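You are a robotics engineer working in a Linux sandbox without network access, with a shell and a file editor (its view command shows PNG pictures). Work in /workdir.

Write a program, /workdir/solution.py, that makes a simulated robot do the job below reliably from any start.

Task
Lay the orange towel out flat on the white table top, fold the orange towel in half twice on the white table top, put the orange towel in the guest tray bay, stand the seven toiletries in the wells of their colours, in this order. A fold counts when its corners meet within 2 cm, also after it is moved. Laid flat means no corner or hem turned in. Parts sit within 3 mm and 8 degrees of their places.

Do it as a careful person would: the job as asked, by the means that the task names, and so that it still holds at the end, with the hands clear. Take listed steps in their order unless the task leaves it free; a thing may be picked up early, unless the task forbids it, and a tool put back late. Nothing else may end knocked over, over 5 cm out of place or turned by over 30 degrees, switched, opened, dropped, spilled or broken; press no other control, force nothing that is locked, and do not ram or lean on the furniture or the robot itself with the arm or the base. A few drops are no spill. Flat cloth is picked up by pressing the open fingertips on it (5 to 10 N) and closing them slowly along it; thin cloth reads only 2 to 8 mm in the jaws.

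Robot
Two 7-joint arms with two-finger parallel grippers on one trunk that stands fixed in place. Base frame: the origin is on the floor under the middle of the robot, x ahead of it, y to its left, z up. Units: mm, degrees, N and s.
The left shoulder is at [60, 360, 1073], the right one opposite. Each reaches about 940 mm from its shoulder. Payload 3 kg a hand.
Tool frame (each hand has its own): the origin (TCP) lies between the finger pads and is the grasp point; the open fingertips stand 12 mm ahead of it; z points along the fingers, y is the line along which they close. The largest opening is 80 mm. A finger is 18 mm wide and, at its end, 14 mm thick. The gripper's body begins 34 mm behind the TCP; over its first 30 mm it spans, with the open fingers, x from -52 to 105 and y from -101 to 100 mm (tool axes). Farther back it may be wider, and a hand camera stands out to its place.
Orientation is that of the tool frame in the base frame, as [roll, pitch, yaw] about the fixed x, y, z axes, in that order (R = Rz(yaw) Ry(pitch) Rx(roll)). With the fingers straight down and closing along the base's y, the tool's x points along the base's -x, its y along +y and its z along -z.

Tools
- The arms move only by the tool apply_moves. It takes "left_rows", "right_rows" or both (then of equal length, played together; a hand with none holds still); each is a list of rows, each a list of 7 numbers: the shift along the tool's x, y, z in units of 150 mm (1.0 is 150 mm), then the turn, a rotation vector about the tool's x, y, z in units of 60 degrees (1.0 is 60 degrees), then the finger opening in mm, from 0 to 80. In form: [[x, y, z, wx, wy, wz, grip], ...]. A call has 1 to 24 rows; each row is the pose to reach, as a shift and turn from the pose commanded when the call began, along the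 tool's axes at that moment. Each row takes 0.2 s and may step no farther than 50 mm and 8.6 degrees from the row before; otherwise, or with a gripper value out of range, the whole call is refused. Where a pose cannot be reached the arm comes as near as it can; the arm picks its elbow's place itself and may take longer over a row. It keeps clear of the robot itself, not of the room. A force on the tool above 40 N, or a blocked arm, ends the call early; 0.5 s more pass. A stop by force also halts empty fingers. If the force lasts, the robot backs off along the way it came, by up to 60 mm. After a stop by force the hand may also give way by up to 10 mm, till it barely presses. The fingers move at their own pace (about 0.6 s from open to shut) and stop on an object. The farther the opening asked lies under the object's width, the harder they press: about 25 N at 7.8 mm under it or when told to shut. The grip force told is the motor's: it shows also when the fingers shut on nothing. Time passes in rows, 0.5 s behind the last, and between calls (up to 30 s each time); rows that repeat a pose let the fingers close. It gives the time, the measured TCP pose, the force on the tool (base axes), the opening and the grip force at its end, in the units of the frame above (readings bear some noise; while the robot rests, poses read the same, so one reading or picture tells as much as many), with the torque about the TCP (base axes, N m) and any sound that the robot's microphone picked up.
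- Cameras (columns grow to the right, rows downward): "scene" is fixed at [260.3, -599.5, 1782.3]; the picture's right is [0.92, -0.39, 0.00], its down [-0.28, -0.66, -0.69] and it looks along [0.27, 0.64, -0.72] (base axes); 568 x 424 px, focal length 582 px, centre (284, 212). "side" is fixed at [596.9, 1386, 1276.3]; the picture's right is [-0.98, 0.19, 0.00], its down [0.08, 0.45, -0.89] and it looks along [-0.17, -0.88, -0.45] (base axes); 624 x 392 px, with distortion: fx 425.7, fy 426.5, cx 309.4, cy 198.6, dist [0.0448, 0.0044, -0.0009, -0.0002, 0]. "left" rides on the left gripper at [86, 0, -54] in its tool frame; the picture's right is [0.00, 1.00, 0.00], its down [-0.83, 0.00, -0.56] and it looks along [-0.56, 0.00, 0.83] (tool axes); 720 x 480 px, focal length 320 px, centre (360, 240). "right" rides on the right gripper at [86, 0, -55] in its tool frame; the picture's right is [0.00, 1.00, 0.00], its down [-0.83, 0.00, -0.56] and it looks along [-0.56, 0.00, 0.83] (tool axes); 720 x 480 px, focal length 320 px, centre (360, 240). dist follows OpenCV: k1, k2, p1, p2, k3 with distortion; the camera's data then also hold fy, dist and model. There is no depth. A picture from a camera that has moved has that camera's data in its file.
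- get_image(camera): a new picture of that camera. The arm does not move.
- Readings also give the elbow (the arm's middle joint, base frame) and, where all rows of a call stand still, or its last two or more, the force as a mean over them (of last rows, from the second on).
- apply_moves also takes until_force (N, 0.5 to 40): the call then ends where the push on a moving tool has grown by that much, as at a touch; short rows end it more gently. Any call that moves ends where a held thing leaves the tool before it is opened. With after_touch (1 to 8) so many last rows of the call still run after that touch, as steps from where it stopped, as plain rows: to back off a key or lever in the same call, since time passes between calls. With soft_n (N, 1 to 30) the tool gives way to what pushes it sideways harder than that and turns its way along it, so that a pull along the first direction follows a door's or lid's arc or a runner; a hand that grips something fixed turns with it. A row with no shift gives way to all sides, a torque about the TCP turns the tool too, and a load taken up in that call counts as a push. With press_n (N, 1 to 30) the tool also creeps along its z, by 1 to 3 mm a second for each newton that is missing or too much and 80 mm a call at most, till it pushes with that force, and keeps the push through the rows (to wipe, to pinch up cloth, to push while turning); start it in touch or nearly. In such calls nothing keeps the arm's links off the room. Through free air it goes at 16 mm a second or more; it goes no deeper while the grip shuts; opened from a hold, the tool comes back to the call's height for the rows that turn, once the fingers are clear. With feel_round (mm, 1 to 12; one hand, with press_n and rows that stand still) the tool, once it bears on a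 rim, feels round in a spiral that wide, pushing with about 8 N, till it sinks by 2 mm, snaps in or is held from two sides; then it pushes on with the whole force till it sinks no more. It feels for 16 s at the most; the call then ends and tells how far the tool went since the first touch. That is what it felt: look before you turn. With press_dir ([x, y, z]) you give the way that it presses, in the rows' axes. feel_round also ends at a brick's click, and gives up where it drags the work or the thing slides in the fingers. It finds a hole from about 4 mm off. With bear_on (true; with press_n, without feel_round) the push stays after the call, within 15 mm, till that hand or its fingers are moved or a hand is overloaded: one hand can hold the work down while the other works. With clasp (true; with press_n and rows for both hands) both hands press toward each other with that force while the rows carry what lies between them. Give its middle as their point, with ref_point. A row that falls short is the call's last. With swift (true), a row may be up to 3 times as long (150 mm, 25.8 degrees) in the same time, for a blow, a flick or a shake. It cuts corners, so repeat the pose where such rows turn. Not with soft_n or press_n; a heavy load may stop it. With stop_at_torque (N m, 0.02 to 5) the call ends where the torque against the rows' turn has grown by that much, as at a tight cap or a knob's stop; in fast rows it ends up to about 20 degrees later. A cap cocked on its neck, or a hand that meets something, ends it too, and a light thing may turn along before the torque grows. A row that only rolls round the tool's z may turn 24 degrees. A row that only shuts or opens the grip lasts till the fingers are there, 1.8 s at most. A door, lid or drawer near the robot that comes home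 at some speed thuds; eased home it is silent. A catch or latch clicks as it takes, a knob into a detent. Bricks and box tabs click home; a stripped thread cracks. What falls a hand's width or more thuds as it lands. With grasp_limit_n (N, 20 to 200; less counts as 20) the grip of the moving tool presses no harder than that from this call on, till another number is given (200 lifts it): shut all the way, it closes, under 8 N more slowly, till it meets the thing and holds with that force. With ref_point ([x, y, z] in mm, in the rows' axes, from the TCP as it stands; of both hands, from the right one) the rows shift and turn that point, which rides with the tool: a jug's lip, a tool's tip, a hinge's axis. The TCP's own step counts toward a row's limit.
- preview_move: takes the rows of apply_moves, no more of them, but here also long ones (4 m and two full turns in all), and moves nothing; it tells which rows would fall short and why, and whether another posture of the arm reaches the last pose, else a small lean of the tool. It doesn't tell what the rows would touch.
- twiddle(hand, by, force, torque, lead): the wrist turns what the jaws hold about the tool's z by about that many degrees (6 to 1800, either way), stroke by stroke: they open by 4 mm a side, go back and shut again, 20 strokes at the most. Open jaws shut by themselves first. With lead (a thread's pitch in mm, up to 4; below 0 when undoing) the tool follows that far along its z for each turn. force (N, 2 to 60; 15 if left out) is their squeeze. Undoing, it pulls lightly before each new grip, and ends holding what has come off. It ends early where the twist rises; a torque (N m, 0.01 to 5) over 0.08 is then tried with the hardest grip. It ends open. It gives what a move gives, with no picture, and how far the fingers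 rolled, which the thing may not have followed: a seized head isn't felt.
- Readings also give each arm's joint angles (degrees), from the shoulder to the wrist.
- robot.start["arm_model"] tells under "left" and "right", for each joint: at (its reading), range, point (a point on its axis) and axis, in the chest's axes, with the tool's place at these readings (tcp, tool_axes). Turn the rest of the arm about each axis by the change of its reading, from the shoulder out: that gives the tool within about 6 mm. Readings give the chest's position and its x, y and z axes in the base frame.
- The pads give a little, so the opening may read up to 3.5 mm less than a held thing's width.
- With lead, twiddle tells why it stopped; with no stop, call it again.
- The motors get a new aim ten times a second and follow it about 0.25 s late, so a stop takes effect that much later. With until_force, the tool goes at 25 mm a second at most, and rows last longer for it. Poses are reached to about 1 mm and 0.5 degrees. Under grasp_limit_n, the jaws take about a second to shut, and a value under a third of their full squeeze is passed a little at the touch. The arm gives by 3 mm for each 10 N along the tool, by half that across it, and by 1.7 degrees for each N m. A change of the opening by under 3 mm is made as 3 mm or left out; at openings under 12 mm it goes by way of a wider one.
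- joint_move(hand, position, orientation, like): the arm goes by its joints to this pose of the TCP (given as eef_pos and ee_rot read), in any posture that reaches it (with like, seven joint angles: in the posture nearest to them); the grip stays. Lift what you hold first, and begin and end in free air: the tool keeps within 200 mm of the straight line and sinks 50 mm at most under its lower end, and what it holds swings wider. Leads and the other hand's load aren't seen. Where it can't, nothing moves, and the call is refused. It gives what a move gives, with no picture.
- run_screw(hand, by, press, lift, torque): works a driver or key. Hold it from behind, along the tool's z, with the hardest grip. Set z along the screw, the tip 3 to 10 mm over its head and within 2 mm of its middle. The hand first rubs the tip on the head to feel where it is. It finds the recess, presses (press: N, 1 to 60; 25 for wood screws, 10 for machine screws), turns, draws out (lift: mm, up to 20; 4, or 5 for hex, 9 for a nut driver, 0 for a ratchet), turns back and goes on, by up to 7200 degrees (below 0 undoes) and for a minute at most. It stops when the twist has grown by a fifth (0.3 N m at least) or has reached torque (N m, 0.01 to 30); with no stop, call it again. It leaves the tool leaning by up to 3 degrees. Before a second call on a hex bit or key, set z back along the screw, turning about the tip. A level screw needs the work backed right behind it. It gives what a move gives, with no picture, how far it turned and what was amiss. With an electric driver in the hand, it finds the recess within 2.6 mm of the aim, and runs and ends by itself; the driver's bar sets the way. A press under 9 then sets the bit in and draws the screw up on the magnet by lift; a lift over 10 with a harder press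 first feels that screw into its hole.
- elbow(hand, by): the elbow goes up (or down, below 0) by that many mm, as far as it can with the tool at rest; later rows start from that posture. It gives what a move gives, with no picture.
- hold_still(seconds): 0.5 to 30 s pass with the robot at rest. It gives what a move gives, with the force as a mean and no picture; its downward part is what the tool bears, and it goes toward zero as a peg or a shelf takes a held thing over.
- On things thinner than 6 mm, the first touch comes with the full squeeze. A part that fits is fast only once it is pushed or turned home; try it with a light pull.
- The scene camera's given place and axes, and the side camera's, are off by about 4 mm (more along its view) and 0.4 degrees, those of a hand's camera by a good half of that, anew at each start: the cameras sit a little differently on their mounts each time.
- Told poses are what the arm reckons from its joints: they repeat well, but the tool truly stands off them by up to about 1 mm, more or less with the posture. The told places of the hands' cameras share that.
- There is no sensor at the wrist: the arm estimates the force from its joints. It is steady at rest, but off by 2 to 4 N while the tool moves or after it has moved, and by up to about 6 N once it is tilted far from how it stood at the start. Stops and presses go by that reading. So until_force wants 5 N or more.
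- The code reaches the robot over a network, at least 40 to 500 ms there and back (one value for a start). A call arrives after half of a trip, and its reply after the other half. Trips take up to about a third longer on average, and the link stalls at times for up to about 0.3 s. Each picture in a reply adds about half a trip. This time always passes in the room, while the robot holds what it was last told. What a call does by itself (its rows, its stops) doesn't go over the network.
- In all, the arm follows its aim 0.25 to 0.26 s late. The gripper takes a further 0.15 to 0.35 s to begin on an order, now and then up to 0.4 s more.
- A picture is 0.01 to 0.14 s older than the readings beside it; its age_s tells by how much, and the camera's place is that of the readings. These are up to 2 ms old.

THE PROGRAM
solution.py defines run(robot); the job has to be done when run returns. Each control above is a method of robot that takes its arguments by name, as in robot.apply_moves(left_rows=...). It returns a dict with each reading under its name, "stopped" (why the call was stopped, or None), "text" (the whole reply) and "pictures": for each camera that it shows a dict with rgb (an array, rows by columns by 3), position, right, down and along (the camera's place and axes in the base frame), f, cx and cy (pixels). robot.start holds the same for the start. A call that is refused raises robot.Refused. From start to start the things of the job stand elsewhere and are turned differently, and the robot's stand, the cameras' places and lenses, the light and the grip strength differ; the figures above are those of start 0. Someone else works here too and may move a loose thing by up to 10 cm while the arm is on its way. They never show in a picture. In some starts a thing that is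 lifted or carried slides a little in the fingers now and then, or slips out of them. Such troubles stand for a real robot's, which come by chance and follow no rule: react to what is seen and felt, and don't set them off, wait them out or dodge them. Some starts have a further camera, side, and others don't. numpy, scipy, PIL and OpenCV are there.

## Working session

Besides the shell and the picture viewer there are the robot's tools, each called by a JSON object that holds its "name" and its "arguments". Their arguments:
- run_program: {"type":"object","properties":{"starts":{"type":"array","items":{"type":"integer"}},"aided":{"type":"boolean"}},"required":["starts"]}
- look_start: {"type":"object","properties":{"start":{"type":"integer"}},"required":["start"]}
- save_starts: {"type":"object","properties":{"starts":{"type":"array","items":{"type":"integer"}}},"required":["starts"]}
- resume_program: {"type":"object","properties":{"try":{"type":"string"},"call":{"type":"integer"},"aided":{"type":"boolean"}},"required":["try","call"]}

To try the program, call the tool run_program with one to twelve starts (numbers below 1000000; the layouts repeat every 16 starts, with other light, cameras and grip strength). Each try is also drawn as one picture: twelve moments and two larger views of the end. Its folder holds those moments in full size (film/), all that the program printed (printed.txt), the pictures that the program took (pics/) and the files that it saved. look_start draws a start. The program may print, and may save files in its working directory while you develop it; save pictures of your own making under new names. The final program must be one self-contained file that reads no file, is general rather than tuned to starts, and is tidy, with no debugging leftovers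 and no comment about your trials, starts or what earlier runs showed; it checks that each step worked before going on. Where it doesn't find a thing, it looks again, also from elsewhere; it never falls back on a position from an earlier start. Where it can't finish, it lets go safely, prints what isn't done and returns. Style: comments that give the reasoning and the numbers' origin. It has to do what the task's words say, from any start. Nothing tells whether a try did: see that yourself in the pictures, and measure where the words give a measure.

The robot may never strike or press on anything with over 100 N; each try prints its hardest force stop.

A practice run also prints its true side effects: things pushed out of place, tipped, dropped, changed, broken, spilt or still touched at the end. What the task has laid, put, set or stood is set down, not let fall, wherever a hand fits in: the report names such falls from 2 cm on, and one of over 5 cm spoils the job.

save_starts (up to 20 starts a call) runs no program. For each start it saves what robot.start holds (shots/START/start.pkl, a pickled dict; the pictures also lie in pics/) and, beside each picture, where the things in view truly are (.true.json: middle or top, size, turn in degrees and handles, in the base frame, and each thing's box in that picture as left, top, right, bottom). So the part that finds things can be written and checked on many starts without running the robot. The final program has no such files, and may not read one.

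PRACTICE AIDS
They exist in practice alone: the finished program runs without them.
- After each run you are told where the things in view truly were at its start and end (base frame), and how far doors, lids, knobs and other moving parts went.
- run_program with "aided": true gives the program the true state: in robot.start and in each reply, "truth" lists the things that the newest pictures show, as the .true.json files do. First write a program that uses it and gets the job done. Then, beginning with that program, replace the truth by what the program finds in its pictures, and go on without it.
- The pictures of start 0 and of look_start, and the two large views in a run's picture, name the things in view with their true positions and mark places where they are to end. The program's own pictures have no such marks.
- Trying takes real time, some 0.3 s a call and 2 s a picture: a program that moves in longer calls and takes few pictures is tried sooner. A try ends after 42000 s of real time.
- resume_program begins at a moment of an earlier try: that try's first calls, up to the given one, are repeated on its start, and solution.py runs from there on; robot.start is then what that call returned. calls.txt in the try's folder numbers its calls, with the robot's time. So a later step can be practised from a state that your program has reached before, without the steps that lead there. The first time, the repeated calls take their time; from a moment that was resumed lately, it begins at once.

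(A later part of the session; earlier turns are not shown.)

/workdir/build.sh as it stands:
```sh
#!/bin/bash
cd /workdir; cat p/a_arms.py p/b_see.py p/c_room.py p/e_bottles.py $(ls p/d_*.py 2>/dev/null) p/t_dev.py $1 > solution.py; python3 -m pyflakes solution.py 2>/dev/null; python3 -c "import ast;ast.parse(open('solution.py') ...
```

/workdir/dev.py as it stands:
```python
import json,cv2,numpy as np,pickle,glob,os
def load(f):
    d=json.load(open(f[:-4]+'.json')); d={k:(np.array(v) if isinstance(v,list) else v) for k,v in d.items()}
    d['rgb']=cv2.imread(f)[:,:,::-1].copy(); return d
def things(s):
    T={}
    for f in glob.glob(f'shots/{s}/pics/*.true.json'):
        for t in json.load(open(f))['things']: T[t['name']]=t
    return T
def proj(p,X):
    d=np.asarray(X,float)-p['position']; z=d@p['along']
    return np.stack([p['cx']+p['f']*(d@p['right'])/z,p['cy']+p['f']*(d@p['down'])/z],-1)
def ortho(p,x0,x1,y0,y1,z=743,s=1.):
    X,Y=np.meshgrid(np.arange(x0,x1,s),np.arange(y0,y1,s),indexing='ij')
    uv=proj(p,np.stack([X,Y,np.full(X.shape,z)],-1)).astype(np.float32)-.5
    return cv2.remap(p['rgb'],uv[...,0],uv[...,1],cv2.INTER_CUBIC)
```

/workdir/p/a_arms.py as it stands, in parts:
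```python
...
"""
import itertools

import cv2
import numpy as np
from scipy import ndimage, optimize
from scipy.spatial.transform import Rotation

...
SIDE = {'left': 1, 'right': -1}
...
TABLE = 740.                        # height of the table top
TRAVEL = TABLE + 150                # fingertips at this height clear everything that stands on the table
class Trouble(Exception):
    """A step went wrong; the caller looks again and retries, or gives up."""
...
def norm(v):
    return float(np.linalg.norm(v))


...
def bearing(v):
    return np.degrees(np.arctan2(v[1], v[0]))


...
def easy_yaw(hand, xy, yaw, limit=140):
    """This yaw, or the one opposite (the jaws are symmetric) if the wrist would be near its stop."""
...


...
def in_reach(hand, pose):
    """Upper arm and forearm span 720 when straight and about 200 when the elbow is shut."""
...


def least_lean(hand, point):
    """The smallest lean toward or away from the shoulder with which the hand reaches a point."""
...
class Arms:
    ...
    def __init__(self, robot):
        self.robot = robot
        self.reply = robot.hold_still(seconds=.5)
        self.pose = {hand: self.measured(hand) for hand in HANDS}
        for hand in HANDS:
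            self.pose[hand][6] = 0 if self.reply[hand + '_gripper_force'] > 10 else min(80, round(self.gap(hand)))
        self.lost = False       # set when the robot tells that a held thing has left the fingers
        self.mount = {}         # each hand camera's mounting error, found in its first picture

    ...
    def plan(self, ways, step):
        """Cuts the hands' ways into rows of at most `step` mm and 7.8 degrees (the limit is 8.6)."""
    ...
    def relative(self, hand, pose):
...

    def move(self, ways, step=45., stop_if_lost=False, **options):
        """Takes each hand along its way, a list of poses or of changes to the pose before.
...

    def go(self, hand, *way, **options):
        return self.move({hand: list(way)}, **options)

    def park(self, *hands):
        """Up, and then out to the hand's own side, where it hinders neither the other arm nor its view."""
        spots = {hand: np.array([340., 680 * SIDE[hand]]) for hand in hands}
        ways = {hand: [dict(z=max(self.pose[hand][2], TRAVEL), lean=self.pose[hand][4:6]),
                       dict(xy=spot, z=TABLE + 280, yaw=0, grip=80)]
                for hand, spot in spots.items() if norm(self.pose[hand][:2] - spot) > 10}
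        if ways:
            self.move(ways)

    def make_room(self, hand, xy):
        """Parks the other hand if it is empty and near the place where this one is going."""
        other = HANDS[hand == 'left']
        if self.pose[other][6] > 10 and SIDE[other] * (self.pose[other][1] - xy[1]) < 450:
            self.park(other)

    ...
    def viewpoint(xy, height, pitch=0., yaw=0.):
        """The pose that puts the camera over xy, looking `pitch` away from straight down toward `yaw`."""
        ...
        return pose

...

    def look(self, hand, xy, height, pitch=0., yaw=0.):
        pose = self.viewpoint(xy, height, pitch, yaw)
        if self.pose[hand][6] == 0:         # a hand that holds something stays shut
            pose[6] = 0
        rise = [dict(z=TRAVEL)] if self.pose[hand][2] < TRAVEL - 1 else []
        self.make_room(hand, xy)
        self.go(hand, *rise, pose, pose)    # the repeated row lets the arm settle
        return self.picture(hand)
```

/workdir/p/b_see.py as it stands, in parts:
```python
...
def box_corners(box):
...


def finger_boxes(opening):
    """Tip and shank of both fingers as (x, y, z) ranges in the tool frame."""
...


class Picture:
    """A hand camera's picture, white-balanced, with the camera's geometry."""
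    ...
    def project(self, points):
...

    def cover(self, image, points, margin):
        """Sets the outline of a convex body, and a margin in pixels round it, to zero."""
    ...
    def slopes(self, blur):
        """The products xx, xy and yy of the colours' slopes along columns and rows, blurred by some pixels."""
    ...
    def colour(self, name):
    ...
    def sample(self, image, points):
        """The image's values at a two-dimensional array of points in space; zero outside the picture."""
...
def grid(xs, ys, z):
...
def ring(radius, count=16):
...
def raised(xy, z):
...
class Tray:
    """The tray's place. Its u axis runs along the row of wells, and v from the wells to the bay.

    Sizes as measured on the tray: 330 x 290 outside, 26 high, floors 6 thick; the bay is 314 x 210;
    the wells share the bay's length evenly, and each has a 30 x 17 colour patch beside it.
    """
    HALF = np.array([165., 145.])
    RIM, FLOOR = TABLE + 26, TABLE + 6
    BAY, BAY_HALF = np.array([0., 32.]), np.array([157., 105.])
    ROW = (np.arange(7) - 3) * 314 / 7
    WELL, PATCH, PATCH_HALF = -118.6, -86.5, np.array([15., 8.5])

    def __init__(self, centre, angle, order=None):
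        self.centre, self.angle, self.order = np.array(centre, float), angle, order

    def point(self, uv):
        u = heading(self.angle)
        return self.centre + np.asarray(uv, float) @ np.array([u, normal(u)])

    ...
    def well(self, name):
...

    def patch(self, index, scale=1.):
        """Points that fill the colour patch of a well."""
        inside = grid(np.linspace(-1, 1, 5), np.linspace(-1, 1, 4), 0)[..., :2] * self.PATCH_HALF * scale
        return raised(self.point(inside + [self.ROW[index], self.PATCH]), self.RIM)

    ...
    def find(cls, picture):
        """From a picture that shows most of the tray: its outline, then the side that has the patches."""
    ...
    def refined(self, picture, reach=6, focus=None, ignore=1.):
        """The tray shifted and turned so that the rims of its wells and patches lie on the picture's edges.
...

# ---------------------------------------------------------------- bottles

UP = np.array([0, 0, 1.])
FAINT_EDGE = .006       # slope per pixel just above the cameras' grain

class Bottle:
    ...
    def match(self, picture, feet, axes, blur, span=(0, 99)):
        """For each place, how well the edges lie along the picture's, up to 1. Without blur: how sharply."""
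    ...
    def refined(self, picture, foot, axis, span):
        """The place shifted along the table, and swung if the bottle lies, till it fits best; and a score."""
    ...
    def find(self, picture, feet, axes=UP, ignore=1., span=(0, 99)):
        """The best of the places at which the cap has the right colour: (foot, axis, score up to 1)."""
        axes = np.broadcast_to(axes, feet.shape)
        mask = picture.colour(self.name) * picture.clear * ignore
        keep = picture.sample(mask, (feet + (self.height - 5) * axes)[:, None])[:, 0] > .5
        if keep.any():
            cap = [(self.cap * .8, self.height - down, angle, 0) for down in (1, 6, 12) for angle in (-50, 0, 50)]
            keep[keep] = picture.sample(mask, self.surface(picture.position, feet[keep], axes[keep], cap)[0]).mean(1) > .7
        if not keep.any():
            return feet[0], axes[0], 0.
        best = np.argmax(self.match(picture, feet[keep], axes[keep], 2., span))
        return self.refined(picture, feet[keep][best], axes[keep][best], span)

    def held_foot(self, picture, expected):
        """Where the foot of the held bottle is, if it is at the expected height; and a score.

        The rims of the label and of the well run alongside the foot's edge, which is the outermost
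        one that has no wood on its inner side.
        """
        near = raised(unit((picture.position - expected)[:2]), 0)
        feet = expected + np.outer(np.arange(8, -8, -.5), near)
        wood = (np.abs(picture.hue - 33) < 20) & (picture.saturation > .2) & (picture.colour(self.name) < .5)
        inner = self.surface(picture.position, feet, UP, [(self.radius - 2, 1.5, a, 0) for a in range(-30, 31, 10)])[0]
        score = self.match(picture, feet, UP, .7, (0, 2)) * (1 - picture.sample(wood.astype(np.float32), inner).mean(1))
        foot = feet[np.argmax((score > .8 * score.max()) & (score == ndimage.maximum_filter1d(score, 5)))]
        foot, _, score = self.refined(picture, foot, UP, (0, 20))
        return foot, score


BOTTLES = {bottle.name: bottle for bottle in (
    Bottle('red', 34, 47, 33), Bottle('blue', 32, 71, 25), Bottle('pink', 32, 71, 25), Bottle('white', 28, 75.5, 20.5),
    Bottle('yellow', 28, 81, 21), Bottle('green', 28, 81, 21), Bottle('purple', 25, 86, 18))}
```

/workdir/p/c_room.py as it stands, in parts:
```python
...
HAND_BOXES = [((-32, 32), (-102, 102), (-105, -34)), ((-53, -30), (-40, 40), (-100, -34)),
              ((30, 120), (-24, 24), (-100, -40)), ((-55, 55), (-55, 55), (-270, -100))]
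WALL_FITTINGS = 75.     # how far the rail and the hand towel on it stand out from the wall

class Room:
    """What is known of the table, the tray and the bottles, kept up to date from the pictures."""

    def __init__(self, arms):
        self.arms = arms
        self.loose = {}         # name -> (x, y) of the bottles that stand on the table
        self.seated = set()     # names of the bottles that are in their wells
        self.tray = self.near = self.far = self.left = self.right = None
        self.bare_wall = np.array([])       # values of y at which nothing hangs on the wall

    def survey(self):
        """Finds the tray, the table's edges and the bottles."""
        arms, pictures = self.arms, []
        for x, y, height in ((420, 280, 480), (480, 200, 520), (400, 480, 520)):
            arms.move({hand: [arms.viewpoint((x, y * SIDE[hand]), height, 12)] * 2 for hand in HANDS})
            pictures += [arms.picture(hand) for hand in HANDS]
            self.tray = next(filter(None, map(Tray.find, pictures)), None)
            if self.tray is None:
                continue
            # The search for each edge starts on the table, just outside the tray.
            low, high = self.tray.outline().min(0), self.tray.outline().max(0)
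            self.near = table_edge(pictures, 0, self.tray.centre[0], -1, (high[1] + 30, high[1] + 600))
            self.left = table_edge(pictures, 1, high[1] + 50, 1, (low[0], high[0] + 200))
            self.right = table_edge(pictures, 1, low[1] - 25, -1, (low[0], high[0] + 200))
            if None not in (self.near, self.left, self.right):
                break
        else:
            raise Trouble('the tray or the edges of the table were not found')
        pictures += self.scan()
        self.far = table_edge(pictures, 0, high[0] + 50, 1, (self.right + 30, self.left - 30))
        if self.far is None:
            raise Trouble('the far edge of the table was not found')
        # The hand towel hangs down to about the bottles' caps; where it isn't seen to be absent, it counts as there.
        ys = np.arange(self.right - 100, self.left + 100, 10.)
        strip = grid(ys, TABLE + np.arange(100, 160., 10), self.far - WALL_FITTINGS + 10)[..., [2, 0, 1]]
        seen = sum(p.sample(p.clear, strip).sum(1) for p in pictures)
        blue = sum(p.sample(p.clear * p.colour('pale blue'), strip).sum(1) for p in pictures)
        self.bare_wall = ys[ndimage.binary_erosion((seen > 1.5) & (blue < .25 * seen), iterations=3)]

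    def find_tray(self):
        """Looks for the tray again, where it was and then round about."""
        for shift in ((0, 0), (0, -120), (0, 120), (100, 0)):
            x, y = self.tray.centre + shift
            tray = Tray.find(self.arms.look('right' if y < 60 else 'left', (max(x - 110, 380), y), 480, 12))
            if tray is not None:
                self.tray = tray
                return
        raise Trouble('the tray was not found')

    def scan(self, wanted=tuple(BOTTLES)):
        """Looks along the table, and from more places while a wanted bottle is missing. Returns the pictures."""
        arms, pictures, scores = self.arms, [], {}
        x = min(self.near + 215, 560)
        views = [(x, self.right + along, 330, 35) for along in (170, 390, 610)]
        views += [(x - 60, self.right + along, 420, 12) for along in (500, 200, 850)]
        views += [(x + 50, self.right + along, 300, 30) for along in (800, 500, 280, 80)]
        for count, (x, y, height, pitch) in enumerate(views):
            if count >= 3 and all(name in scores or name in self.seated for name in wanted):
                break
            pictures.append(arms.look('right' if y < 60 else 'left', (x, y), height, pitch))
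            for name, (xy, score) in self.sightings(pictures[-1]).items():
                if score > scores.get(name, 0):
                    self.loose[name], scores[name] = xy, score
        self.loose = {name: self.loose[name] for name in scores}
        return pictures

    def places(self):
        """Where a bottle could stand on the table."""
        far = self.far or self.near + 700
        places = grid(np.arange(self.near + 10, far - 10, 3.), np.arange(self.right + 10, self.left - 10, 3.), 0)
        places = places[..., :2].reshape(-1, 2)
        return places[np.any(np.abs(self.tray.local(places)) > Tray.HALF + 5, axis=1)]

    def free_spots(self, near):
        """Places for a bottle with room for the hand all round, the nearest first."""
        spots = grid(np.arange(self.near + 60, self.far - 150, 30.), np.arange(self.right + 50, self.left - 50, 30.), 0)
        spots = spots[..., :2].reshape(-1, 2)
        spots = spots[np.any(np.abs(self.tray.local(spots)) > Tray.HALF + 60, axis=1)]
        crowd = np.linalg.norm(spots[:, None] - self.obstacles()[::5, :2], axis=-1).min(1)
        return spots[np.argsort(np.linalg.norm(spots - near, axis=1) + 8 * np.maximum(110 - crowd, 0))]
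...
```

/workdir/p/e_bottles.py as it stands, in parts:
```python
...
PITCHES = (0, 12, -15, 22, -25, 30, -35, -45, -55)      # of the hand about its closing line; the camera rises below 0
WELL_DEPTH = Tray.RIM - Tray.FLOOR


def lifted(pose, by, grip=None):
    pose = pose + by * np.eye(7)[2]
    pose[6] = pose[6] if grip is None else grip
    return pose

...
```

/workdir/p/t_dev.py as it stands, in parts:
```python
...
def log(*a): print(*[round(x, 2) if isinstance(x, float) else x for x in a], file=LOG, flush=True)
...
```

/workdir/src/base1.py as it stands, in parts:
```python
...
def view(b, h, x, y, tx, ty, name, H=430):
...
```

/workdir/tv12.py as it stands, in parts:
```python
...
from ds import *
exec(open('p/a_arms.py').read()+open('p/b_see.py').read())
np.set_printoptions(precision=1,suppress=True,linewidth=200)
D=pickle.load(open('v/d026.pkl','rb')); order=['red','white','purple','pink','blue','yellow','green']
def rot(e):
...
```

View /workdir/runs/026_start37/film.png

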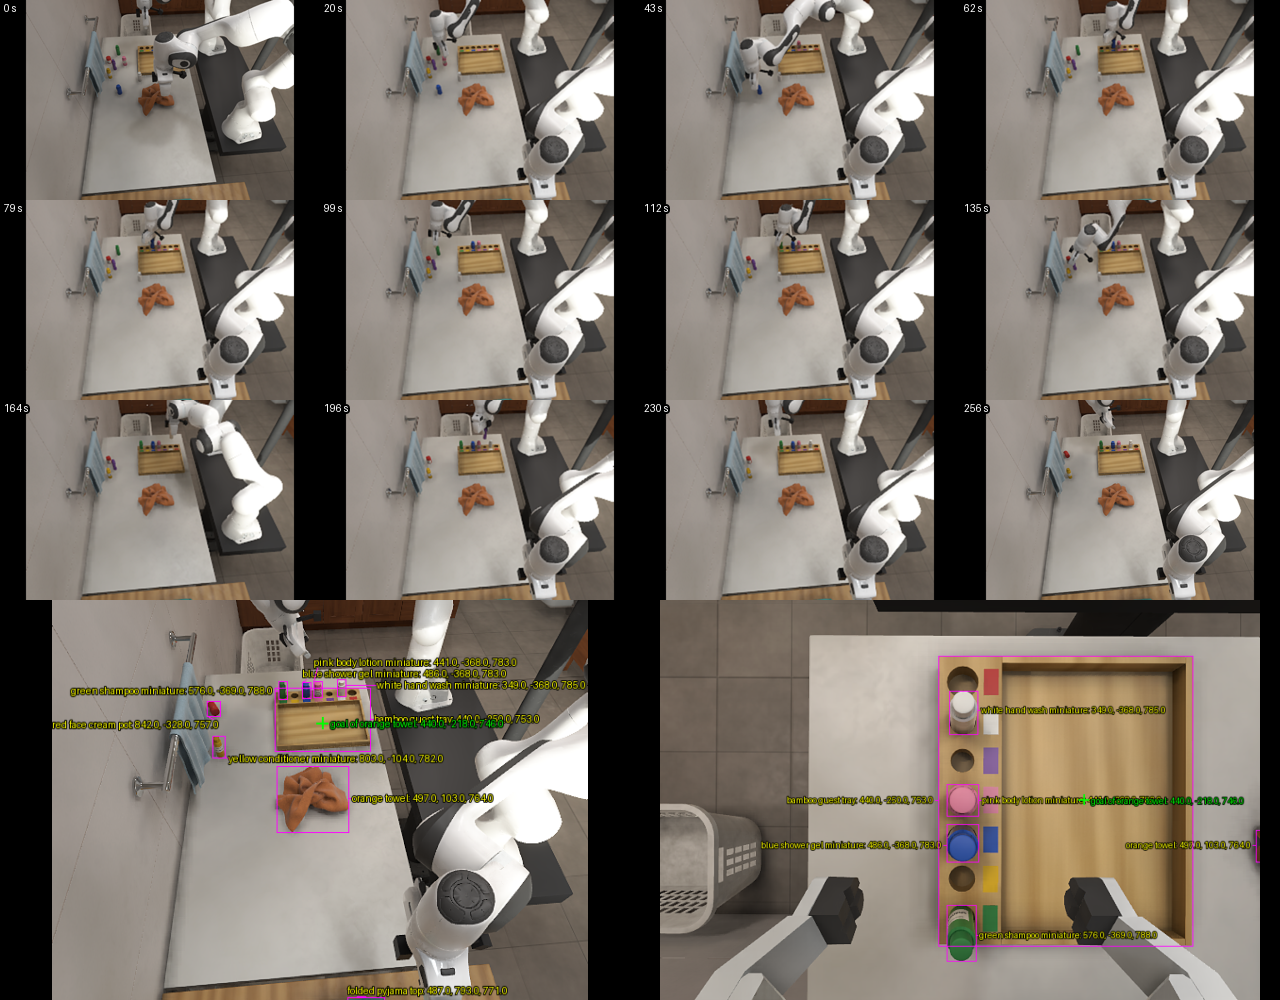

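```bash
cd /workdir && python3 - <<'EOF'
a=open('p/a_arms.py').read()
a=a.replace("from scipy import ndimage, optimize\n","from scipy import ndimage, optimize, sparse\n")
a=a.replace("""        self.mount = {}         # each""","""        self.free_x = 660.      # up to here a hand can turn and lean without meeting the wall's rail
        self.mount = {}         # each""")
i=a.index("    def park(self"); j=a.index("    def make_room(self")
a=a[:i]+'''    def withdrawn(self, hand):
        """The way up to travel height and back from the wall, without turning."""
        up = self.pose[hand].copy()
        up[2] = max(up[2], TRAVEL)
        back = up.copy()
        back[0] = min(back[0], self.free_x)
        if not in_reach(hand, back):
            back[4:6] = least_lean(hand, back)
        return [up, back]

    def park(self, *hands):
        """Out to the hand's own side, where it hinders neither the other arm nor its view."""
        spots = {hand: np.array([340., 680 * SIDE[hand]]) for hand in hands}
        ways = {hand: self.withdrawn(hand) + [dict(xy=spot, z=TABLE + 280, yaw=0, grip=80)]
                for hand, spot in spots.items() if norm(self.pose[hand][:2] - spot) > 10}
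        if ways:
            self.move(ways)
        for hand in ways:
            self.raise_elbow(hand)

    def raise_elbow(self, hand):
        """The elbow drifts sideways over many moves; it is safest upright."""
        if abs(self.reply[hand + '_joint angles'][2]) > 45:
            self.reply = self.robot.elbow(hand=hand, by=200)

'''+a[j:]
i=a.index("    def look(self")
a=a[:i]+'''    def look(self, hand, xy, height, pitch=0., yaw=0.):
        pose = self.viewpoint(xy, height, pitch, yaw)
        self.make_room(hand, xy)
        self.go(hand, *self.withdrawn(hand), pose, pose)    # the repeated row lets the arm settle
        return self.picture(hand)
'''
a=a.replace("""    def go(self, hand, *way, **options):
""","""    def can_follow(self, hand, *way):
        rows = self.plan({hand: list(way)}, 150)
        rows = [self.relative(hand, rows[i][hand]) for i in np.unique(np.linspace(0, len(rows) - 1, 24).round().astype(int))]
        text = self.robot.preview_move(**{hand + '_rows': rows})['text']
        log('PREVIEW', text)
        return 'short by' not in text

    def go(self, hand, *way, **options):
""")
open('p/a_arms.py','w').write(a)

c=open('p/c_room.py').read()
i=c.index("    def find_tray(self"); 
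c=c[:i]+'''    def find_tray(self):
        """Looks for the tray again, where it was and then round about."""
        for shift in ((0, 0), (0, -120), (0, 120), (100, 0)):
            x, y = self.tray.centre + shift
            tray = Tray.find(self.arms.look('right' if y < 60 else 'left', (max(x - 110, 380), y), 480, 12))
            if tray is not None:
                self.tray = tray
                return
        raise Trouble('the tray was not found')

    def scan(self):
        """Looks along the table for the bottles, from more places while one is missing. Returns the pictures."""
        pictures, best = [], {}
        x = min(self.near + 215, 560)
        views = [(x, self.right + along, 330, 35) for along in (170, 390, 610)]
        views += [(x - 70, self.right + along, 400, 8) for along in (230, 520)]
        views += [(x - 20, self.right + 850, 420, 20)] + [(x + 50, self.right + along, 300, 25) for along in (500, 280, 80)]
        for count, (x, y, height, pitch) in enumerate(views):
            missing = BOTTLES.keys() - self.seated - best.keys()
            if count >= 3 and not missing:
                break
            pictures.append(self.arms.look('right' if y < 60 else 'left', (x, y), height, pitch))
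            for picture in pictures if count == 3 else pictures[-1:]:
                for name, found in self.sightings(picture, missing if count >= 3 else ()).items():
                    best[name] = max(found, best.get(name, found), key=lambda sighting: sighting[2])
        self.loose = {name: found[:2] for name, found in best.items()}
        return pictures

    def floor(self, xy):
        """The height of what a bottle would rest on: table, tray, or the towel in the bay."""
        uv = self.tray.local(xy)
        in_bay = np.all(np.abs(uv - Tray.BAY) < Tray.BAY_HALF, axis=-1)
        return np.where(in_bay, self.bay_top, np.where(np.all(np.abs(uv) < Tray.HALF, axis=-1), Tray.RIM, TABLE))

    def places(self, step, margin=10):
        """A grid of points on the table and the tray."""
        far = self.far or self.near + 700
        xy = grid(np.arange(self.near + margin, far - margin, step), np.arange(self.right + margin, self.left - margin, step), 0)
        return raised(xy[..., :2], self.floor(xy[..., :2]))

    def free_spots(self, near):
        """Places on the table with room for the hand all round, the nearest first."""
        spots = self.places(30, 90).reshape(-1, 3)
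        spots = spots[np.any(np.abs(self.tray.local(spots[:, :2])) > Tray.HALF + 60, axis=1) & (spots[:, 0] < self.far - 170)]
        crowd = np.linalg.norm(spots[:, None, :2] - self.obstacles()[::5, :2], axis=-1).min(1)
        return spots[np.argsort(np.linalg.norm(spots[:, :2] - near, axis=1) + 8 * np.maximum(110 - crowd, 0))]

    def unhidden(self, picture):
        """A mask that leaves out the seated bottles."""
        mask = np.ones_like(picture.clear)
        for name in self.seated:
            picture.cover(mask, BOTTLES[name].body(self.tray.seat(name)), 2)
        return mask

    def sightings(self, picture, fallen=()):
        """Name -> (foot, axis, score) of the loose bottles in the picture; those named may also be lying."""
        places, found, ignore = self.places(3).reshape(-1, 3), {}, self.unhidden(picture)
        for index in range(7):
            picture.cover(ignore, self.tray.patch(index).reshape(-1, 3), 0)
        for name in BOTTLES.keys() - self.seated:
            bottle = BOTTLES[name]
            best = bottle.find(picture, places, UP, ignore)
            if name in fallen:
                best = max(best, bottle.find_lying(picture, places, ignore), key=lambda sighting: sighting[2])
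            if best[2] > (.6 if name == 'white' else .5):
                found[name] = best
        return found

    def update(self, picture):
        """Takes over the bottles' places from a picture; returns the names of those it shows."""
        found = self.sightings(picture, [name for name, (_, axis) in self.loose.items() if axis[2] < .5])
        self.loose.update({name: sighting[:2] for name, sighting in found.items()})
        return set(found)

    def check_wells(self):
        """Finds out which bottles stand in their wells, from beside the row, where a wrong height would show."""
        spot = self.tray.point([0, Tray.WELL + 85])
        picture = self.arms.look('right', spot, 320, 0, easy_yaw('right', spot, self.tray.angle + 90))
        tray = self.tray.refined(picture, 6, ignore=self.unhidden(picture))
        if tray.match < .35:
            raise Trouble('the tray is not where it was')
        self.tray, self.seated = tray, set()
        for name, bottle in BOTTLES.items():
            seat = tray.seat(name)
            feet = grid(*(seat[:2, None] + np.arange(-12, 13, 2.)), seat[2]).reshape(-1, 3)
            foot, _, score = bottle.find(picture, feet, span=(WELL_DEPTH + 10, 99))
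            log('   well', name, foot - seat, score)
            if score > .4 and norm(foot - seat) < 4:
                self.seated.add(name)

    def obstacles(self, without=None):
        """Points on all the bottles but one, and on the towel."""
        bodies = [BOTTLES[name].body(*place) for name, place in self.loose.items() if name != without]
        bodies += [BOTTLES[name].body(self.tray.seat(name)) for name in self.seated]
        return np.vstack(bodies + [self.cloth, np.zeros((1, 3))])

    def clearance(self, pose, obstacles):
        """The least distance of the hand from the obstacles, the wall, the tray and, but for the fingers, the table."""
        turn, boxes = axes(pose), np.array(HAND_BOXES + finger_boxes(pose[6]), float)
        local = ((obstacles - pose[:3]) @ turn)[:, None]
        outside = np.maximum(boxes[..., 0] - local, local - boxes[..., 1])
        gap = np.min(np.linalg.norm(np.maximum(outside, 0), axis=-1) + np.minimum(outside.max(-1), 0))
        corners = hand_corners(pose)
        x, y, z = corners.reshape(-1, 3).T
        wall = self.far - x - np.where(z > TABLE + 280, WALL_FITTINGS, 8)
        # The hand towel hangs free, so it may be brushed where a bottle stands right under it.
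        hung = (z > TABLE + 85) & (np.abs(y[:, None] - np.append(self.bare_wall, np.inf)).min(1) > 6)
        soft = np.where(hung, (self.far - x - WALL_FITTINGS + 28) / 2, np.inf)
        body = corners[:len(HAND_BOXES)].reshape(-1, 3)
        over_tray = np.all(np.abs(self.tray.local(body[:, :2])) < Tray.HALF + 25, axis=1)
        height = body[:, 2] - np.where(over_tray, max(Tray.RIM, self.bay_top), TABLE)
        return min(gap, wall.min(), soft.min(), height.min())
'''
c=c.replace('''

class Room:''','''

def hand_corners(pose):
    """The corners of each of the hand's boxes, fingers last."""
    return np.array([box_corners(box) for box in HAND_BOXES + finger_boxes(pose[6])]) @ axes(pose).T + pose[:3]


class Room:''')
c=c.replace("""        self.loose = {}         # name -> (x, y) of the bottles that stand on the table
""","""        self.loose = {}         # name -> (foot, axis) of the bottles that are not in their wells
        self.cloth = np.zeros((0, 3))       # points on the towel while it is on the table
        self.bay_top = Tray.FLOOR
""")
c=c.replace("""        # The hand towel hangs down to about""","""        arms.free_x = self.far - 230
        # The hand towel hangs down to about""")
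open('p/c_room.py','w').write(c)

b=open('p/b_see.py').read()
b=b.replace("""    def patch(self, index""","""    def seat(self, name):
        return raised(self.well(name), self.FLOOR)

    def patch(self, index""")
b=b.replace("WELL, PATCH, PATCH_HALF = -118.6,","WELL, PATCH, PATCH_HALF = -118.6,")
b=b.replace("""    def held_foot(self""","""    def find_lying(self, picture, places, ignore):
        \"\"\"As find, for the bottle lying with its cap over one of the places, where the picture has an edge nearby.\"\"\"
        caps = places + self.radius * UP
        energy = picture.slopes(4.)[..., ::2].sum(2)
        edgy = picture.colour(self.name) * picture.clear * ignore * (energy > 2.5 * np.median(energy))
        caps = caps[picture.sample(edgy, caps[:, None])[:, 0] > .5]
        caps = caps[::1 + len(caps) // 3000]
        if not len(caps):
            return places[0], UP, 0.
        axes = np.tile(raised(ring(1, 36), 0), (len(caps), 1))
        return self.find(picture, np.repeat(caps, 36, axis=0) - (self.height - 5) * axes, axes, ignore)

    def held_foot(self""")
b=b.replace("""

# ---------------------------------------------------------------- bottles
""","""

WELL_DEPTH = Tray.RIM - Tray.FLOOR


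# ---------------------------------------------------------------- bottles
""")
open('p/b_see.py','w').write(b)
EOF
cat > tv14.py <<'EOF'
import sys,pickle,time
from ds import *
exec(open('p/a_arms.py').read()+open('p/b_see.py').read()+open('p/c_room.py').read())
np.set_printoptions(precision=1,suppress=True,linewidth=200)
D=pickle.load(open('v/d026.pkl','rb')); order=['red','white','purple','pink','blue','yellow','green']
mode=sys.argv[1]; good={}; bad={}; cnt={}
for e in D:
    if e['kind']!='scan' or e['gap']<79 and mode=='stand': continue
    lying=[n for n in order if str(e['T'][n]['tilt'])=='90' and e['T'][n]['c'][2]>700]
    if mode=='stand' and e['call']>17 or mode=='lie' and not lying: continue
    cnt[e['run']]=cnt.get(e['run'],0)+1
    if cnt[e['run']]>7: continue
    r=Room(None); tc=e['tc']; r.near,r.far,r.right,r.left=tc[0]-328,tc[0]+328,tc[1]-598,tc[1]+598; r.tray=Tray(e['tray'],0,order)
    r.seated={m for m in order if abs(e['T'][m]['c'][1]-e['tray'][1]+118.6)<4 and e['T'][m]['c'][0]<e['tray'][0]+150}
    p=Picture(load(e['f']),e['gap'],e['mount']); places=r.places(3).reshape(-1,3); ig=r.unhidden(p)
    for i in range(7): p.cover(ig,r.tray.patch(i).reshape(-1,3),0)
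    for n in (set(order)-r.seated if mode=='stand' else set(lying)|({'white'}-r.seated)):
        b=BOTTLES[n]; c=e['T'][n]['c']; t=time.time()
        f,a,sc=b.find(p,places,UP,ig); t=time.time()-t
        uv=p.project(c); vis=0<uv[0]<720 and 0<uv[1]<480 and p.clear[int(uv[1]),int(uv[0])]>0
        if mode=='lie':
            t=time.time(); f2,a2,s2=b.find_lying(p,places,ig); print(e['run'][-2:],e['call'],n,'LYING' if n in lying else 'up','vis',vis,'stand',round(sc,2),'lie',round(s2,2),f2+a2*b.height/2-c,round(bearing(a2)),round(time.time()-t,1)); continue
        err=norm(f[:2]-c[:2])
        if err<12: good.setdefault(n,[]).append((round(sc,2),round(err,1)))
        elif sc>0:
            bad.setdefault(n,[]).append(round(sc,2))
            if sc>.45: print('false',e['run'][-2:],e['call'],n,f,c,round(sc,2),vis)
for n in good:
    g=np.array(good[n]); print(n,len(g),'true scores',np.sort(g[:,0])[:6].round(2).tolist(),'median',np.median(g[:,0]),'err',np.percentile(g[g[:,0]>.5,1],[50,90,100]),'false',[float(x) for x in sorted(bad.get(n,[0]))[-4:]])
EOF
(time python3 tv14.py stand) > v/a.txt 2>&1 & python3 tv14.py lie; wait; cat v/a.txt
```

```text
32 158 white LYING vis True stand 0.44 lie 0.48 [427.7 367.3   0. ] -142 1.7
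32 162 white LYING vis False stand 0.49 lie 0.46 [472.6 546.4   0. ] 59 1.7
32 165 white LYING vis False stand 0.35 lie 0.41 [450.6 568.1   0. ] -148 2.4
32 167 white LYING vis False stand 0.35 lie 0.62 [424.  460.2   0. ] 173 1.5
32 169 white LYING vis True stand 0.31 lie 0.63 [418.8 476.1   0. ] -171 1.4
32 172 white LYING vis True stand 0.33 lie 0.56 [-1.3 -0.2  0. ] 5 1.6
32 176 white LYING vis False stand 0.48 lie 0.46 [107.2  99.1   0. ] -124 1.7
34 58 white up vis False stand 0.35 lie 0.61 [180.5 -36.9 -25. ] -139 1.7
34 58 green LYING vis True stand 0.33 lie 0.45 [11.9 -7.5  0. ] 145 0.1
34 60 white up vis True stand 0.73 lie 0.48 [   2.8 -243.5  -19. ] 158 1.6
34 60 green LYING vis True stand 0.41 lie 0.69 [-0.   0.4  0. ] 146 0.1
34 62 white up vis True stand 0.74 lie 0.49 [ 333.3 -339.3  -25. ] -134 1.8
34 62 green LYING vis True stand 0.08 lie 0.46 [3.  9.8 0. ] 151 0.1
34 64 white up vis True stand 0.78 lie 0.52 [   2.3 -246.   -19. ] 162 1.8
34 64 green LYING vis True stand 0.34 lie 0.66 [ 0.9 -0.7  0. ] 146 0.1
34 66 white up vis True stand 0.59 lie 0.51 [183.3 -40.7 -25. ] -147 1.2
34 66 green LYING vis True stand 0.3 lie 0.47 [0.9 0.  0. ] 146 0.1
34 68 white up vis True stand 0.73 lie 0.55 [ 11.6 -31.5 -25. ] 118 1.3
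34 68 green LYING vis False stand 0.0 lie 0.0 [-265.  -282.    20.5] 0 0.0
34 70 white up vis True stand 0.36 lie 0.5 [184.  -70.5 -25. ] 119 1.5
34 70 green LYING vis False stand 0.0 lie 0.0 [-265.  -282.    20.5] 0 0.0
37 164 red LYING vis False stand 0.0 lie 0.0 [-595.  -220.     6.5] 0 0.1
41 98 white up vis True stand 0.66 lie 0.46 [121.4 -12.3 -25. ] -149 1.5
41 98 blue LYING vis True stand 0.32 lie 0.77 [-3.9 -9.1  0. ] -111 0.1
41 100 white up vis True stand 0.72 lie 0.44 [ -43.3 -210.2  -25. ] -58 1.5
41 100 blue LYING vis True stand 0.23 lie 0.7 [-3.5 -3.6  0. ] -110 0.1
41 102 white up vis True stand 0.6 lie 0.43 [104.9  28.3 -25. ] 124 1.7
41 102 blue LYING vis True stand 0.08 lie 0.61 [-2.6 -0.1  0. ] 70 0.1
41 104 white up vis True stand 0.38 lie 0.51 [-112.9  396.4  -25. ] -44 1.6
41 104 blue LYING vis False stand 0.0 lie 0.0 [-415.  -523.    19.5] 0 0.0
41 106 white up vis True stand 0.62 lie 0.42 [  4.3 177.9 -25. ] -133 1.3
41 106 blue LYING vis True stand 0.33 lie 0.77 [-4.5 -5.6  0. ] -111 0.1
41 108 white up vis False stand 0.39 lie 0.43 [ 98.7  14.7 -25. ] 149 1.6
41 108 blue LYING vis False stand 0.0 lie 0.11 [  4.3 -29.5   0. ] 147 0.1
41 110 white up vis False stand 0.41 lie 0.49 [ 13.8 160.6 -25. ] -111 1.6
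41 110 blue LYING vis True stand 0.17 lie 0.81 [-0.6  1.3  0. ] 68 0.1
42 234 red LYING vis False stand 0.0 lie 0.0 [-101.   -86.     6.5] 0 0.1
42 236 red LYING vis False stand 0.0 lie 0.0 [-101.   -86.     6.5] 0 0.1
42 238 red LYING vis False stand 0.0 lie 0.0 [-101.   -86.     6.5] 0 0.1
42 240 red LYING vis True stand 0.18 lie 0.66 [ 0.3 -2.3  0. ] 3 0.1
42 242 red LYING vis True stand 0.66 lie 0.59 [ 1.1 -1.6  0. ] 3 0.1
42 252 red LYING vis False stand 0.0 lie 0.0 [-105.   -75.     6.5] 0 0.1
42 254 red LYING vis False stand 0.0 lie 0.0 [-105.   -75.     6.5] 0 0.1
false 32 7 green [736.2 273.7 740. ] [745. 290. 782.] 0.6 True
false 32 7 blue [768.3 342.1 740. ] [775. 357. 777.] 0.61 True
false 33 6 white [ 747.3 -227.5  740. ] [ 888. -296.  779.] 0.5 False
false 33 11 white [ 870.7 -327.5  740. ] [ 888. -296.  779.] 0.46 False
false 34 3 yellow [ 809.1 -200.6  740. ] [ 801. -186.  782.] 0.64 True
false 35 6 white [ 548.8 -509.   740. ] [806.   4. 779.] 0.5 False
false 35 8 green [ 716.8 -166.9  740. ] [ 726. -159.  782.] 0.63 True
false 35 8 yellow [ 837.  -413.2  740. ] [ 851. -420.  782.] 0.52 True
false 37 9 green [ 735.8 -331.5  740. ] [ 753. -338.  782.] 0.5 True
false 39 4 pink [ 873.1 -233.3  740. ] [ 887. -230.  777.] 0.61 True
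false 39 4 purple [615.3 -42.  740. ] [627. -34. 785.] 0.52 True
false 39 11 white [ 836.2 -290.2  740. ] [ 833. -169.  779.] 0.48 True
false 40 6 yellow [ 788.1 -343.1  740. ] [ 801. -334.  782.] 0.5 True
red 49 true scores [0.5, 0.51, 0.68, 0.69, 0.7, 0.7] median 0.84 err [1.9 4.9 9.3] false [0.19]
green 40 true scores [0.63, 0.63, 0.65, 0.66, 0.69, 0.7] median 0.75 err [ 1.6  4.1 10.4] false [0.38, 0.5, 0.6, 0.63]
blue 43 true scores [0.35, 0.5, 0.59, 0.6, 0.62, 0.69] median 0.8 err [ 2.1  3.3 11.9] false [0.19, 0.2, 0.28, 0.61]
yellow 44 true scores [0.5, 0.61, 0.61, 0.66, 0.66, 0.74] median 0.78 err [2.  4.8 9.8] false [0.33, 0.5, 0.52, 0.64]
purple 42 true scores [0.41, 0.42, 0.42, 0.56, 0.62, 0.62] median 0.73 err [1.8 4.2 5.6] false [0.52]
white 36 true scores [0.54, 0.54, 0.56, 0.57, 0.57, 0.57] median 0.645 err [1.5 4.5 7. ] false [0.46, 0.48, 0.5, 0.5]
pink 43 true scores [0.48, 0.49, 0.52, 0.57, 0.59, 0.61] median 0.75 err [1.9 4.3 6.5] false [0.26, 0.32, 0.44, 0.61]

real	0m45.635s
user	0m42.767s
sys	0m1.736s
```

```bash
cd /workdir && python3 - <<'EOF'
b=open('p/b_see.py').read()
b=b.replace("""        best = np.argmax(self.match(picture, feet[keep], axes[keep], 2., span))
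        return self.refined(picture, feet[keep][best], axes[keep][best], span)
""","""        feet, axes = feet[keep], axes[keep]
        rough = self.match(picture, feet, axes, 2., span)
        some = np.argsort(rough)[-300:]
        best = some[np.argmax(rough[some] + 2 * self.match(picture, feet[some], axes[some], .7, span))]
        return self.refined(picture, feet[best], axes[best], span)
""")
b=b.replace("""        return self.find(picture, np.repeat(caps, 36, axis=0) - (self.height - 5) * axes, axes, ignore)
""","""        foot, axis, score = self.find(picture, np.repeat(caps, 36, axis=0) - (self.height - 5) * axes, axes, ignore)
        return max((foot, axis, score), self.refined(picture, foot + self.height * axis, -axis, (0, 99)), key=SCORE)
""")
b=b.replace("FAINT_EDGE = ","SCORE = operator.itemgetter(2)     # of a sighting: (foot, axis, score)\nFAINT_EDGE = ")
open('p/b_see.py','w').write(b)
a=open('p/a_arms.py').read()
a=a.replace("import itertools\n","import itertools\nimport operator\n")
open('p/a_arms.py','w').write(a)
c=open('p/c_room.py').read()
i=c.index("    def scan(self"); j=c.index("    def floor(self")
c=c[:i]+'''    def scan(self):
        """Looks along the table for the bottles, from more places while one is in doubt. Returns the pictures."""
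        pictures, best = [], {}
        x = min(self.near + 215, 560)
        views = [(x, self.right + along, 330, 35) for along in (170, 390, 610)]
        views += [(x - 70, self.right + along, 400, 8) for along in (230, 520)]
        views += [(x + 50, self.right + along, 300, 25) for along in (500, 280, 80)] + [(x - 20, self.right + 850, 420, 20)]
        for x, y, height, pitch in views:
            if len(pictures) >= 3 and all(name in best and best[name][2] > .65 for name in BOTTLES.keys() - self.seated):
                break
            pictures.append(self.arms.look('right' if y < 60 else 'left', (x, y), height, pitch))
            for name, sighting in self.sightings(pictures[-1]).items():
                best[name] = max(sighting, best.get(name, sighting), key=SCORE)
        self.loose = {name: sighting[:2] for name, sighting in best.items()}
        return pictures

'''+c[j:]
i=c.index("    def sightings(self"); j=c.index("    def check_wells(self")
c=c[:i]+'''    def sightings(self, picture):
        """Name -> (foot, axis, score) of the loose bottles that the picture shows, standing or lying."""
        places, found, ignore = self.places(3).reshape(-1, 3), {}, self.unhidden(picture)
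        for index in range(7):
            picture.cover(ignore, self.tray.patch(index).reshape(-1, 3), 0)
        for name in sorted(BOTTLES.keys() - self.seated, key='white'.__eq__):   # white last: labels are white too
            bottle = BOTTLES[name]
            best = bottle.find(picture, places, UP, ignore)
            if best[2] < .78 and self.upset:
                best = max(best, bottle.find_lying(picture, places, ignore), key=SCORE)
            if best[2] > .54:
                found[name] = best
                picture.cover(ignore, bottle.body(*best[:2]), 0)
        return found

    def update(self, picture):
        """Takes over the places of the bottles that a close picture shows well, and returns their names."""
        found = {name: sighting[:2] for name, sighting in self.sightings(picture).items() if sighting[2] > .62}
        self.loose.update(found)
        return set(found)

'''+c[j:]
c=c.replace("""        self.bay_top = Tray.FLOOR
""","""        self.bay_top = Tray.FLOOR
        self.upset = False      # whether something has happened that may have left a bottle lying
""")
open('p/c_room.py','w').write(c)
t=open('tv14.py').read()
t=t.replace("if e['kind']!='scan' or","if e['kind']!=('scan' if len(sys.argv)<3 else 'hover') or")
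open('tv14.py','w').write(t)
EOF
python3 tv14.py stand > v/a.txt 2>&1 & python3 tv14.py lie | grep "LYING vis True"; echo;  python3 tv14.py lie hover | grep "vis True"; wait; cat v/a.txt
```

```text
32 158 white LYING vis True stand 0.44 lie 0.48 [ 40.  656.2   0. ] -91 1.8
32 169 white LYING vis True stand 0.38 lie 0.63 [418.8 476.1   0. ] -171 1.4
32 172 white LYING vis True stand 0.33 lie 0.49 [11.4  0.8  0. ] 3 1.7
34 58 green LYING vis True stand 0.33 lie 0.45 [12.  -7.4  0. ] 145 0.2
34 60 green LYING vis True stand 0.41 lie 0.69 [-0.   0.4  0. ] 146 0.2
34 62 green LYING vis True stand 0.07 lie 0.46 [3.  9.8 0. ] 151 0.2
34 64 green LYING vis True stand 0.32 lie 0.66 [ 0.7 -0.7  0. ] 146 0.2
34 66 green LYING vis True stand 0.32 lie 0.45 [0.9 0.  0. ] 147 0.2
41 98 blue LYING vis True stand 0.32 lie 0.77 [-3.9 -9.1  0. ] -111 0.2
41 100 blue LYING vis True stand 0.23 lie 0.7 [-4.4 -3.5  0. ] -107 0.2
41 102 blue LYING vis True stand 0.08 lie 0.61 [-2.6 -0.1  0. ] 70 0.2
41 106 blue LYING vis True stand 0.33 lie 0.77 [-4.5 -5.6  0. ] -111 0.2
41 110 blue LYING vis True stand 0.2 lie 0.81 [-0.6  1.3  0. ] 68 0.2
42 240 red LYING vis True stand 0.18 lie 0.67 [-2.8 -1.7  0. ] 175 0.2
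42 242 red LYING vis True stand 0.58 lie 0.62 [-2.  -1.5  0. ] 7 0.2

32 160 white LYING vis True stand 0.59 lie 0.7 [-3.2 -0.2  0. ] -176 1.3
32 174 white LYING vis True stand 0.54 lie 0.72 [-1.  -0.1  0. ] -176 0.9
32 188 white LYING vis True stand 0.55 lie 0.7 [-1.3  1.1  0. ] -178 1.1
32 254 white LYING vis True stand 0.36 lie 0.65 [-3.1 -0.9  0. ] -176 1.5
32 268 white LYING vis True stand 0.34 lie 0.57 [-3.  -2.7  0. ] -179 1.3
34 79 white up vis True stand 0.81 lie 0.36 [ -9.1  50.5 -25. ] -73 1.0
41 117 white up vis True stand 0.35 lie 0.51 [ 72. -24. -25.] 47 1.5
41 117 blue LYING vis True stand 0.13 lie 0.64 [-3.5 -0.6  0. ] -109 0.1
41 140 white up vis True stand 0.83 lie 0.49 [ 21.9  -1.7 -25. ] 179 1.2
41 140 blue LYING vis True stand 0.28 lie 0.62 [ -4.6 -13.5   0. ] -110 0.1
41 204 blue LYING vis True stand 0.26 lie 0.66 [-2.9 -0.7  0. ] -108 0.2
41 227 blue LYING vis True stand 0.0 lie 0.21 [-24.1   3.8   0. ] -40 0.2
41 254 blue LYING vis True stand 0.19 lie 0.61 [-0.9 -1.8  0. ] -110 0.2
41 317 blue LYING vis True stand 0.17 lie 0.63 [-0.6 -1.8  0. ] -108 0.2
42 244 red LYING vis True stand 0.45 lie 0.87 [-0.1 -2.   0. ] -176 0.2
42 246 red LYING vis True stand 0.45 lie 0.9 [-1.2 -1.8  0. ] -176 0.1
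false 32 7 blue [768.3 342.1 740. ] [775. 357. 777.] 0.61 True
false 33 6 white [ 747.3 -227.5  740. ] [ 888. -296.  779.] 0.5 False
false 33 11 white [ 870.7 -327.5  740. ] [ 888. -296.  779.] 0.46 False
false 34 3 yellow [ 809.1 -200.6  740. ] [ 801. -186.  782.] 0.64 True
false 35 6 white [ 548.8 -509.   740. ] [806.   4. 779.] 0.5 False
false 35 8 yellow [ 837.  -413.2  740. ] [ 851. -420.  782.] 0.52 True
false 37 9 green [ 735.9 -331.6  740. ] [ 753. -338.  782.] 0.5 True
false 38 6 white [ 553.2 -507.5  740. ] [ 706. -134.  779.] 0.46 True
false 39 4 purple [615.3 -42.  740. ] [627. -34. 785.] 0.52 True
false 40 6 yellow [ 788.1 -343.1  740. ] [ 801. -334.  782.] 0.5 True
purple 42 true scores [0.41, 0.42, 0.42, 0.56, 0.62, 0.63] median 0.73 err [1.8 4.2 5.6] false [0.52]
green 42 true scores [0.61, 0.63, 0.63, 0.65, 0.66, 0.69] median 0.75 err [1.6 3.8 4.6] false [0.28, 0.33, 0.38, 0.5]
blue 43 true scores [0.35, 0.5, 0.59, 0.6, 0.62, 0.69] median 0.8 err [ 2.1  3.3 11.9] false [0.19, 0.28, 0.32, 0.61]
red 49 true scores [0.5, 0.51, 0.68, 0.69, 0.7, 0.7] median 0.84 err [1.9 4.9 9.6] false [0.15]
yellow 44 true scores [0.5, 0.61, 0.61, 0.66, 0.67, 0.74] median 0.78 err [2.  4.8 9.8] false [0.34, 0.5, 0.52, 0.64]
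white 38 true scores [0.43, 0.54, 0.54, 0.56, 0.56, 0.57] median 0.635 err [1.5 4.8 7. ] false [0.46, 0.46, 0.5, 0.5]
pink 44 true scores [0.48, 0.49, 0.52, 0.57, 0.59, 0.6] median 0.75 err [1.9 5.2 7.5] false [0.23, 0.25, 0.32, 0.44]
```

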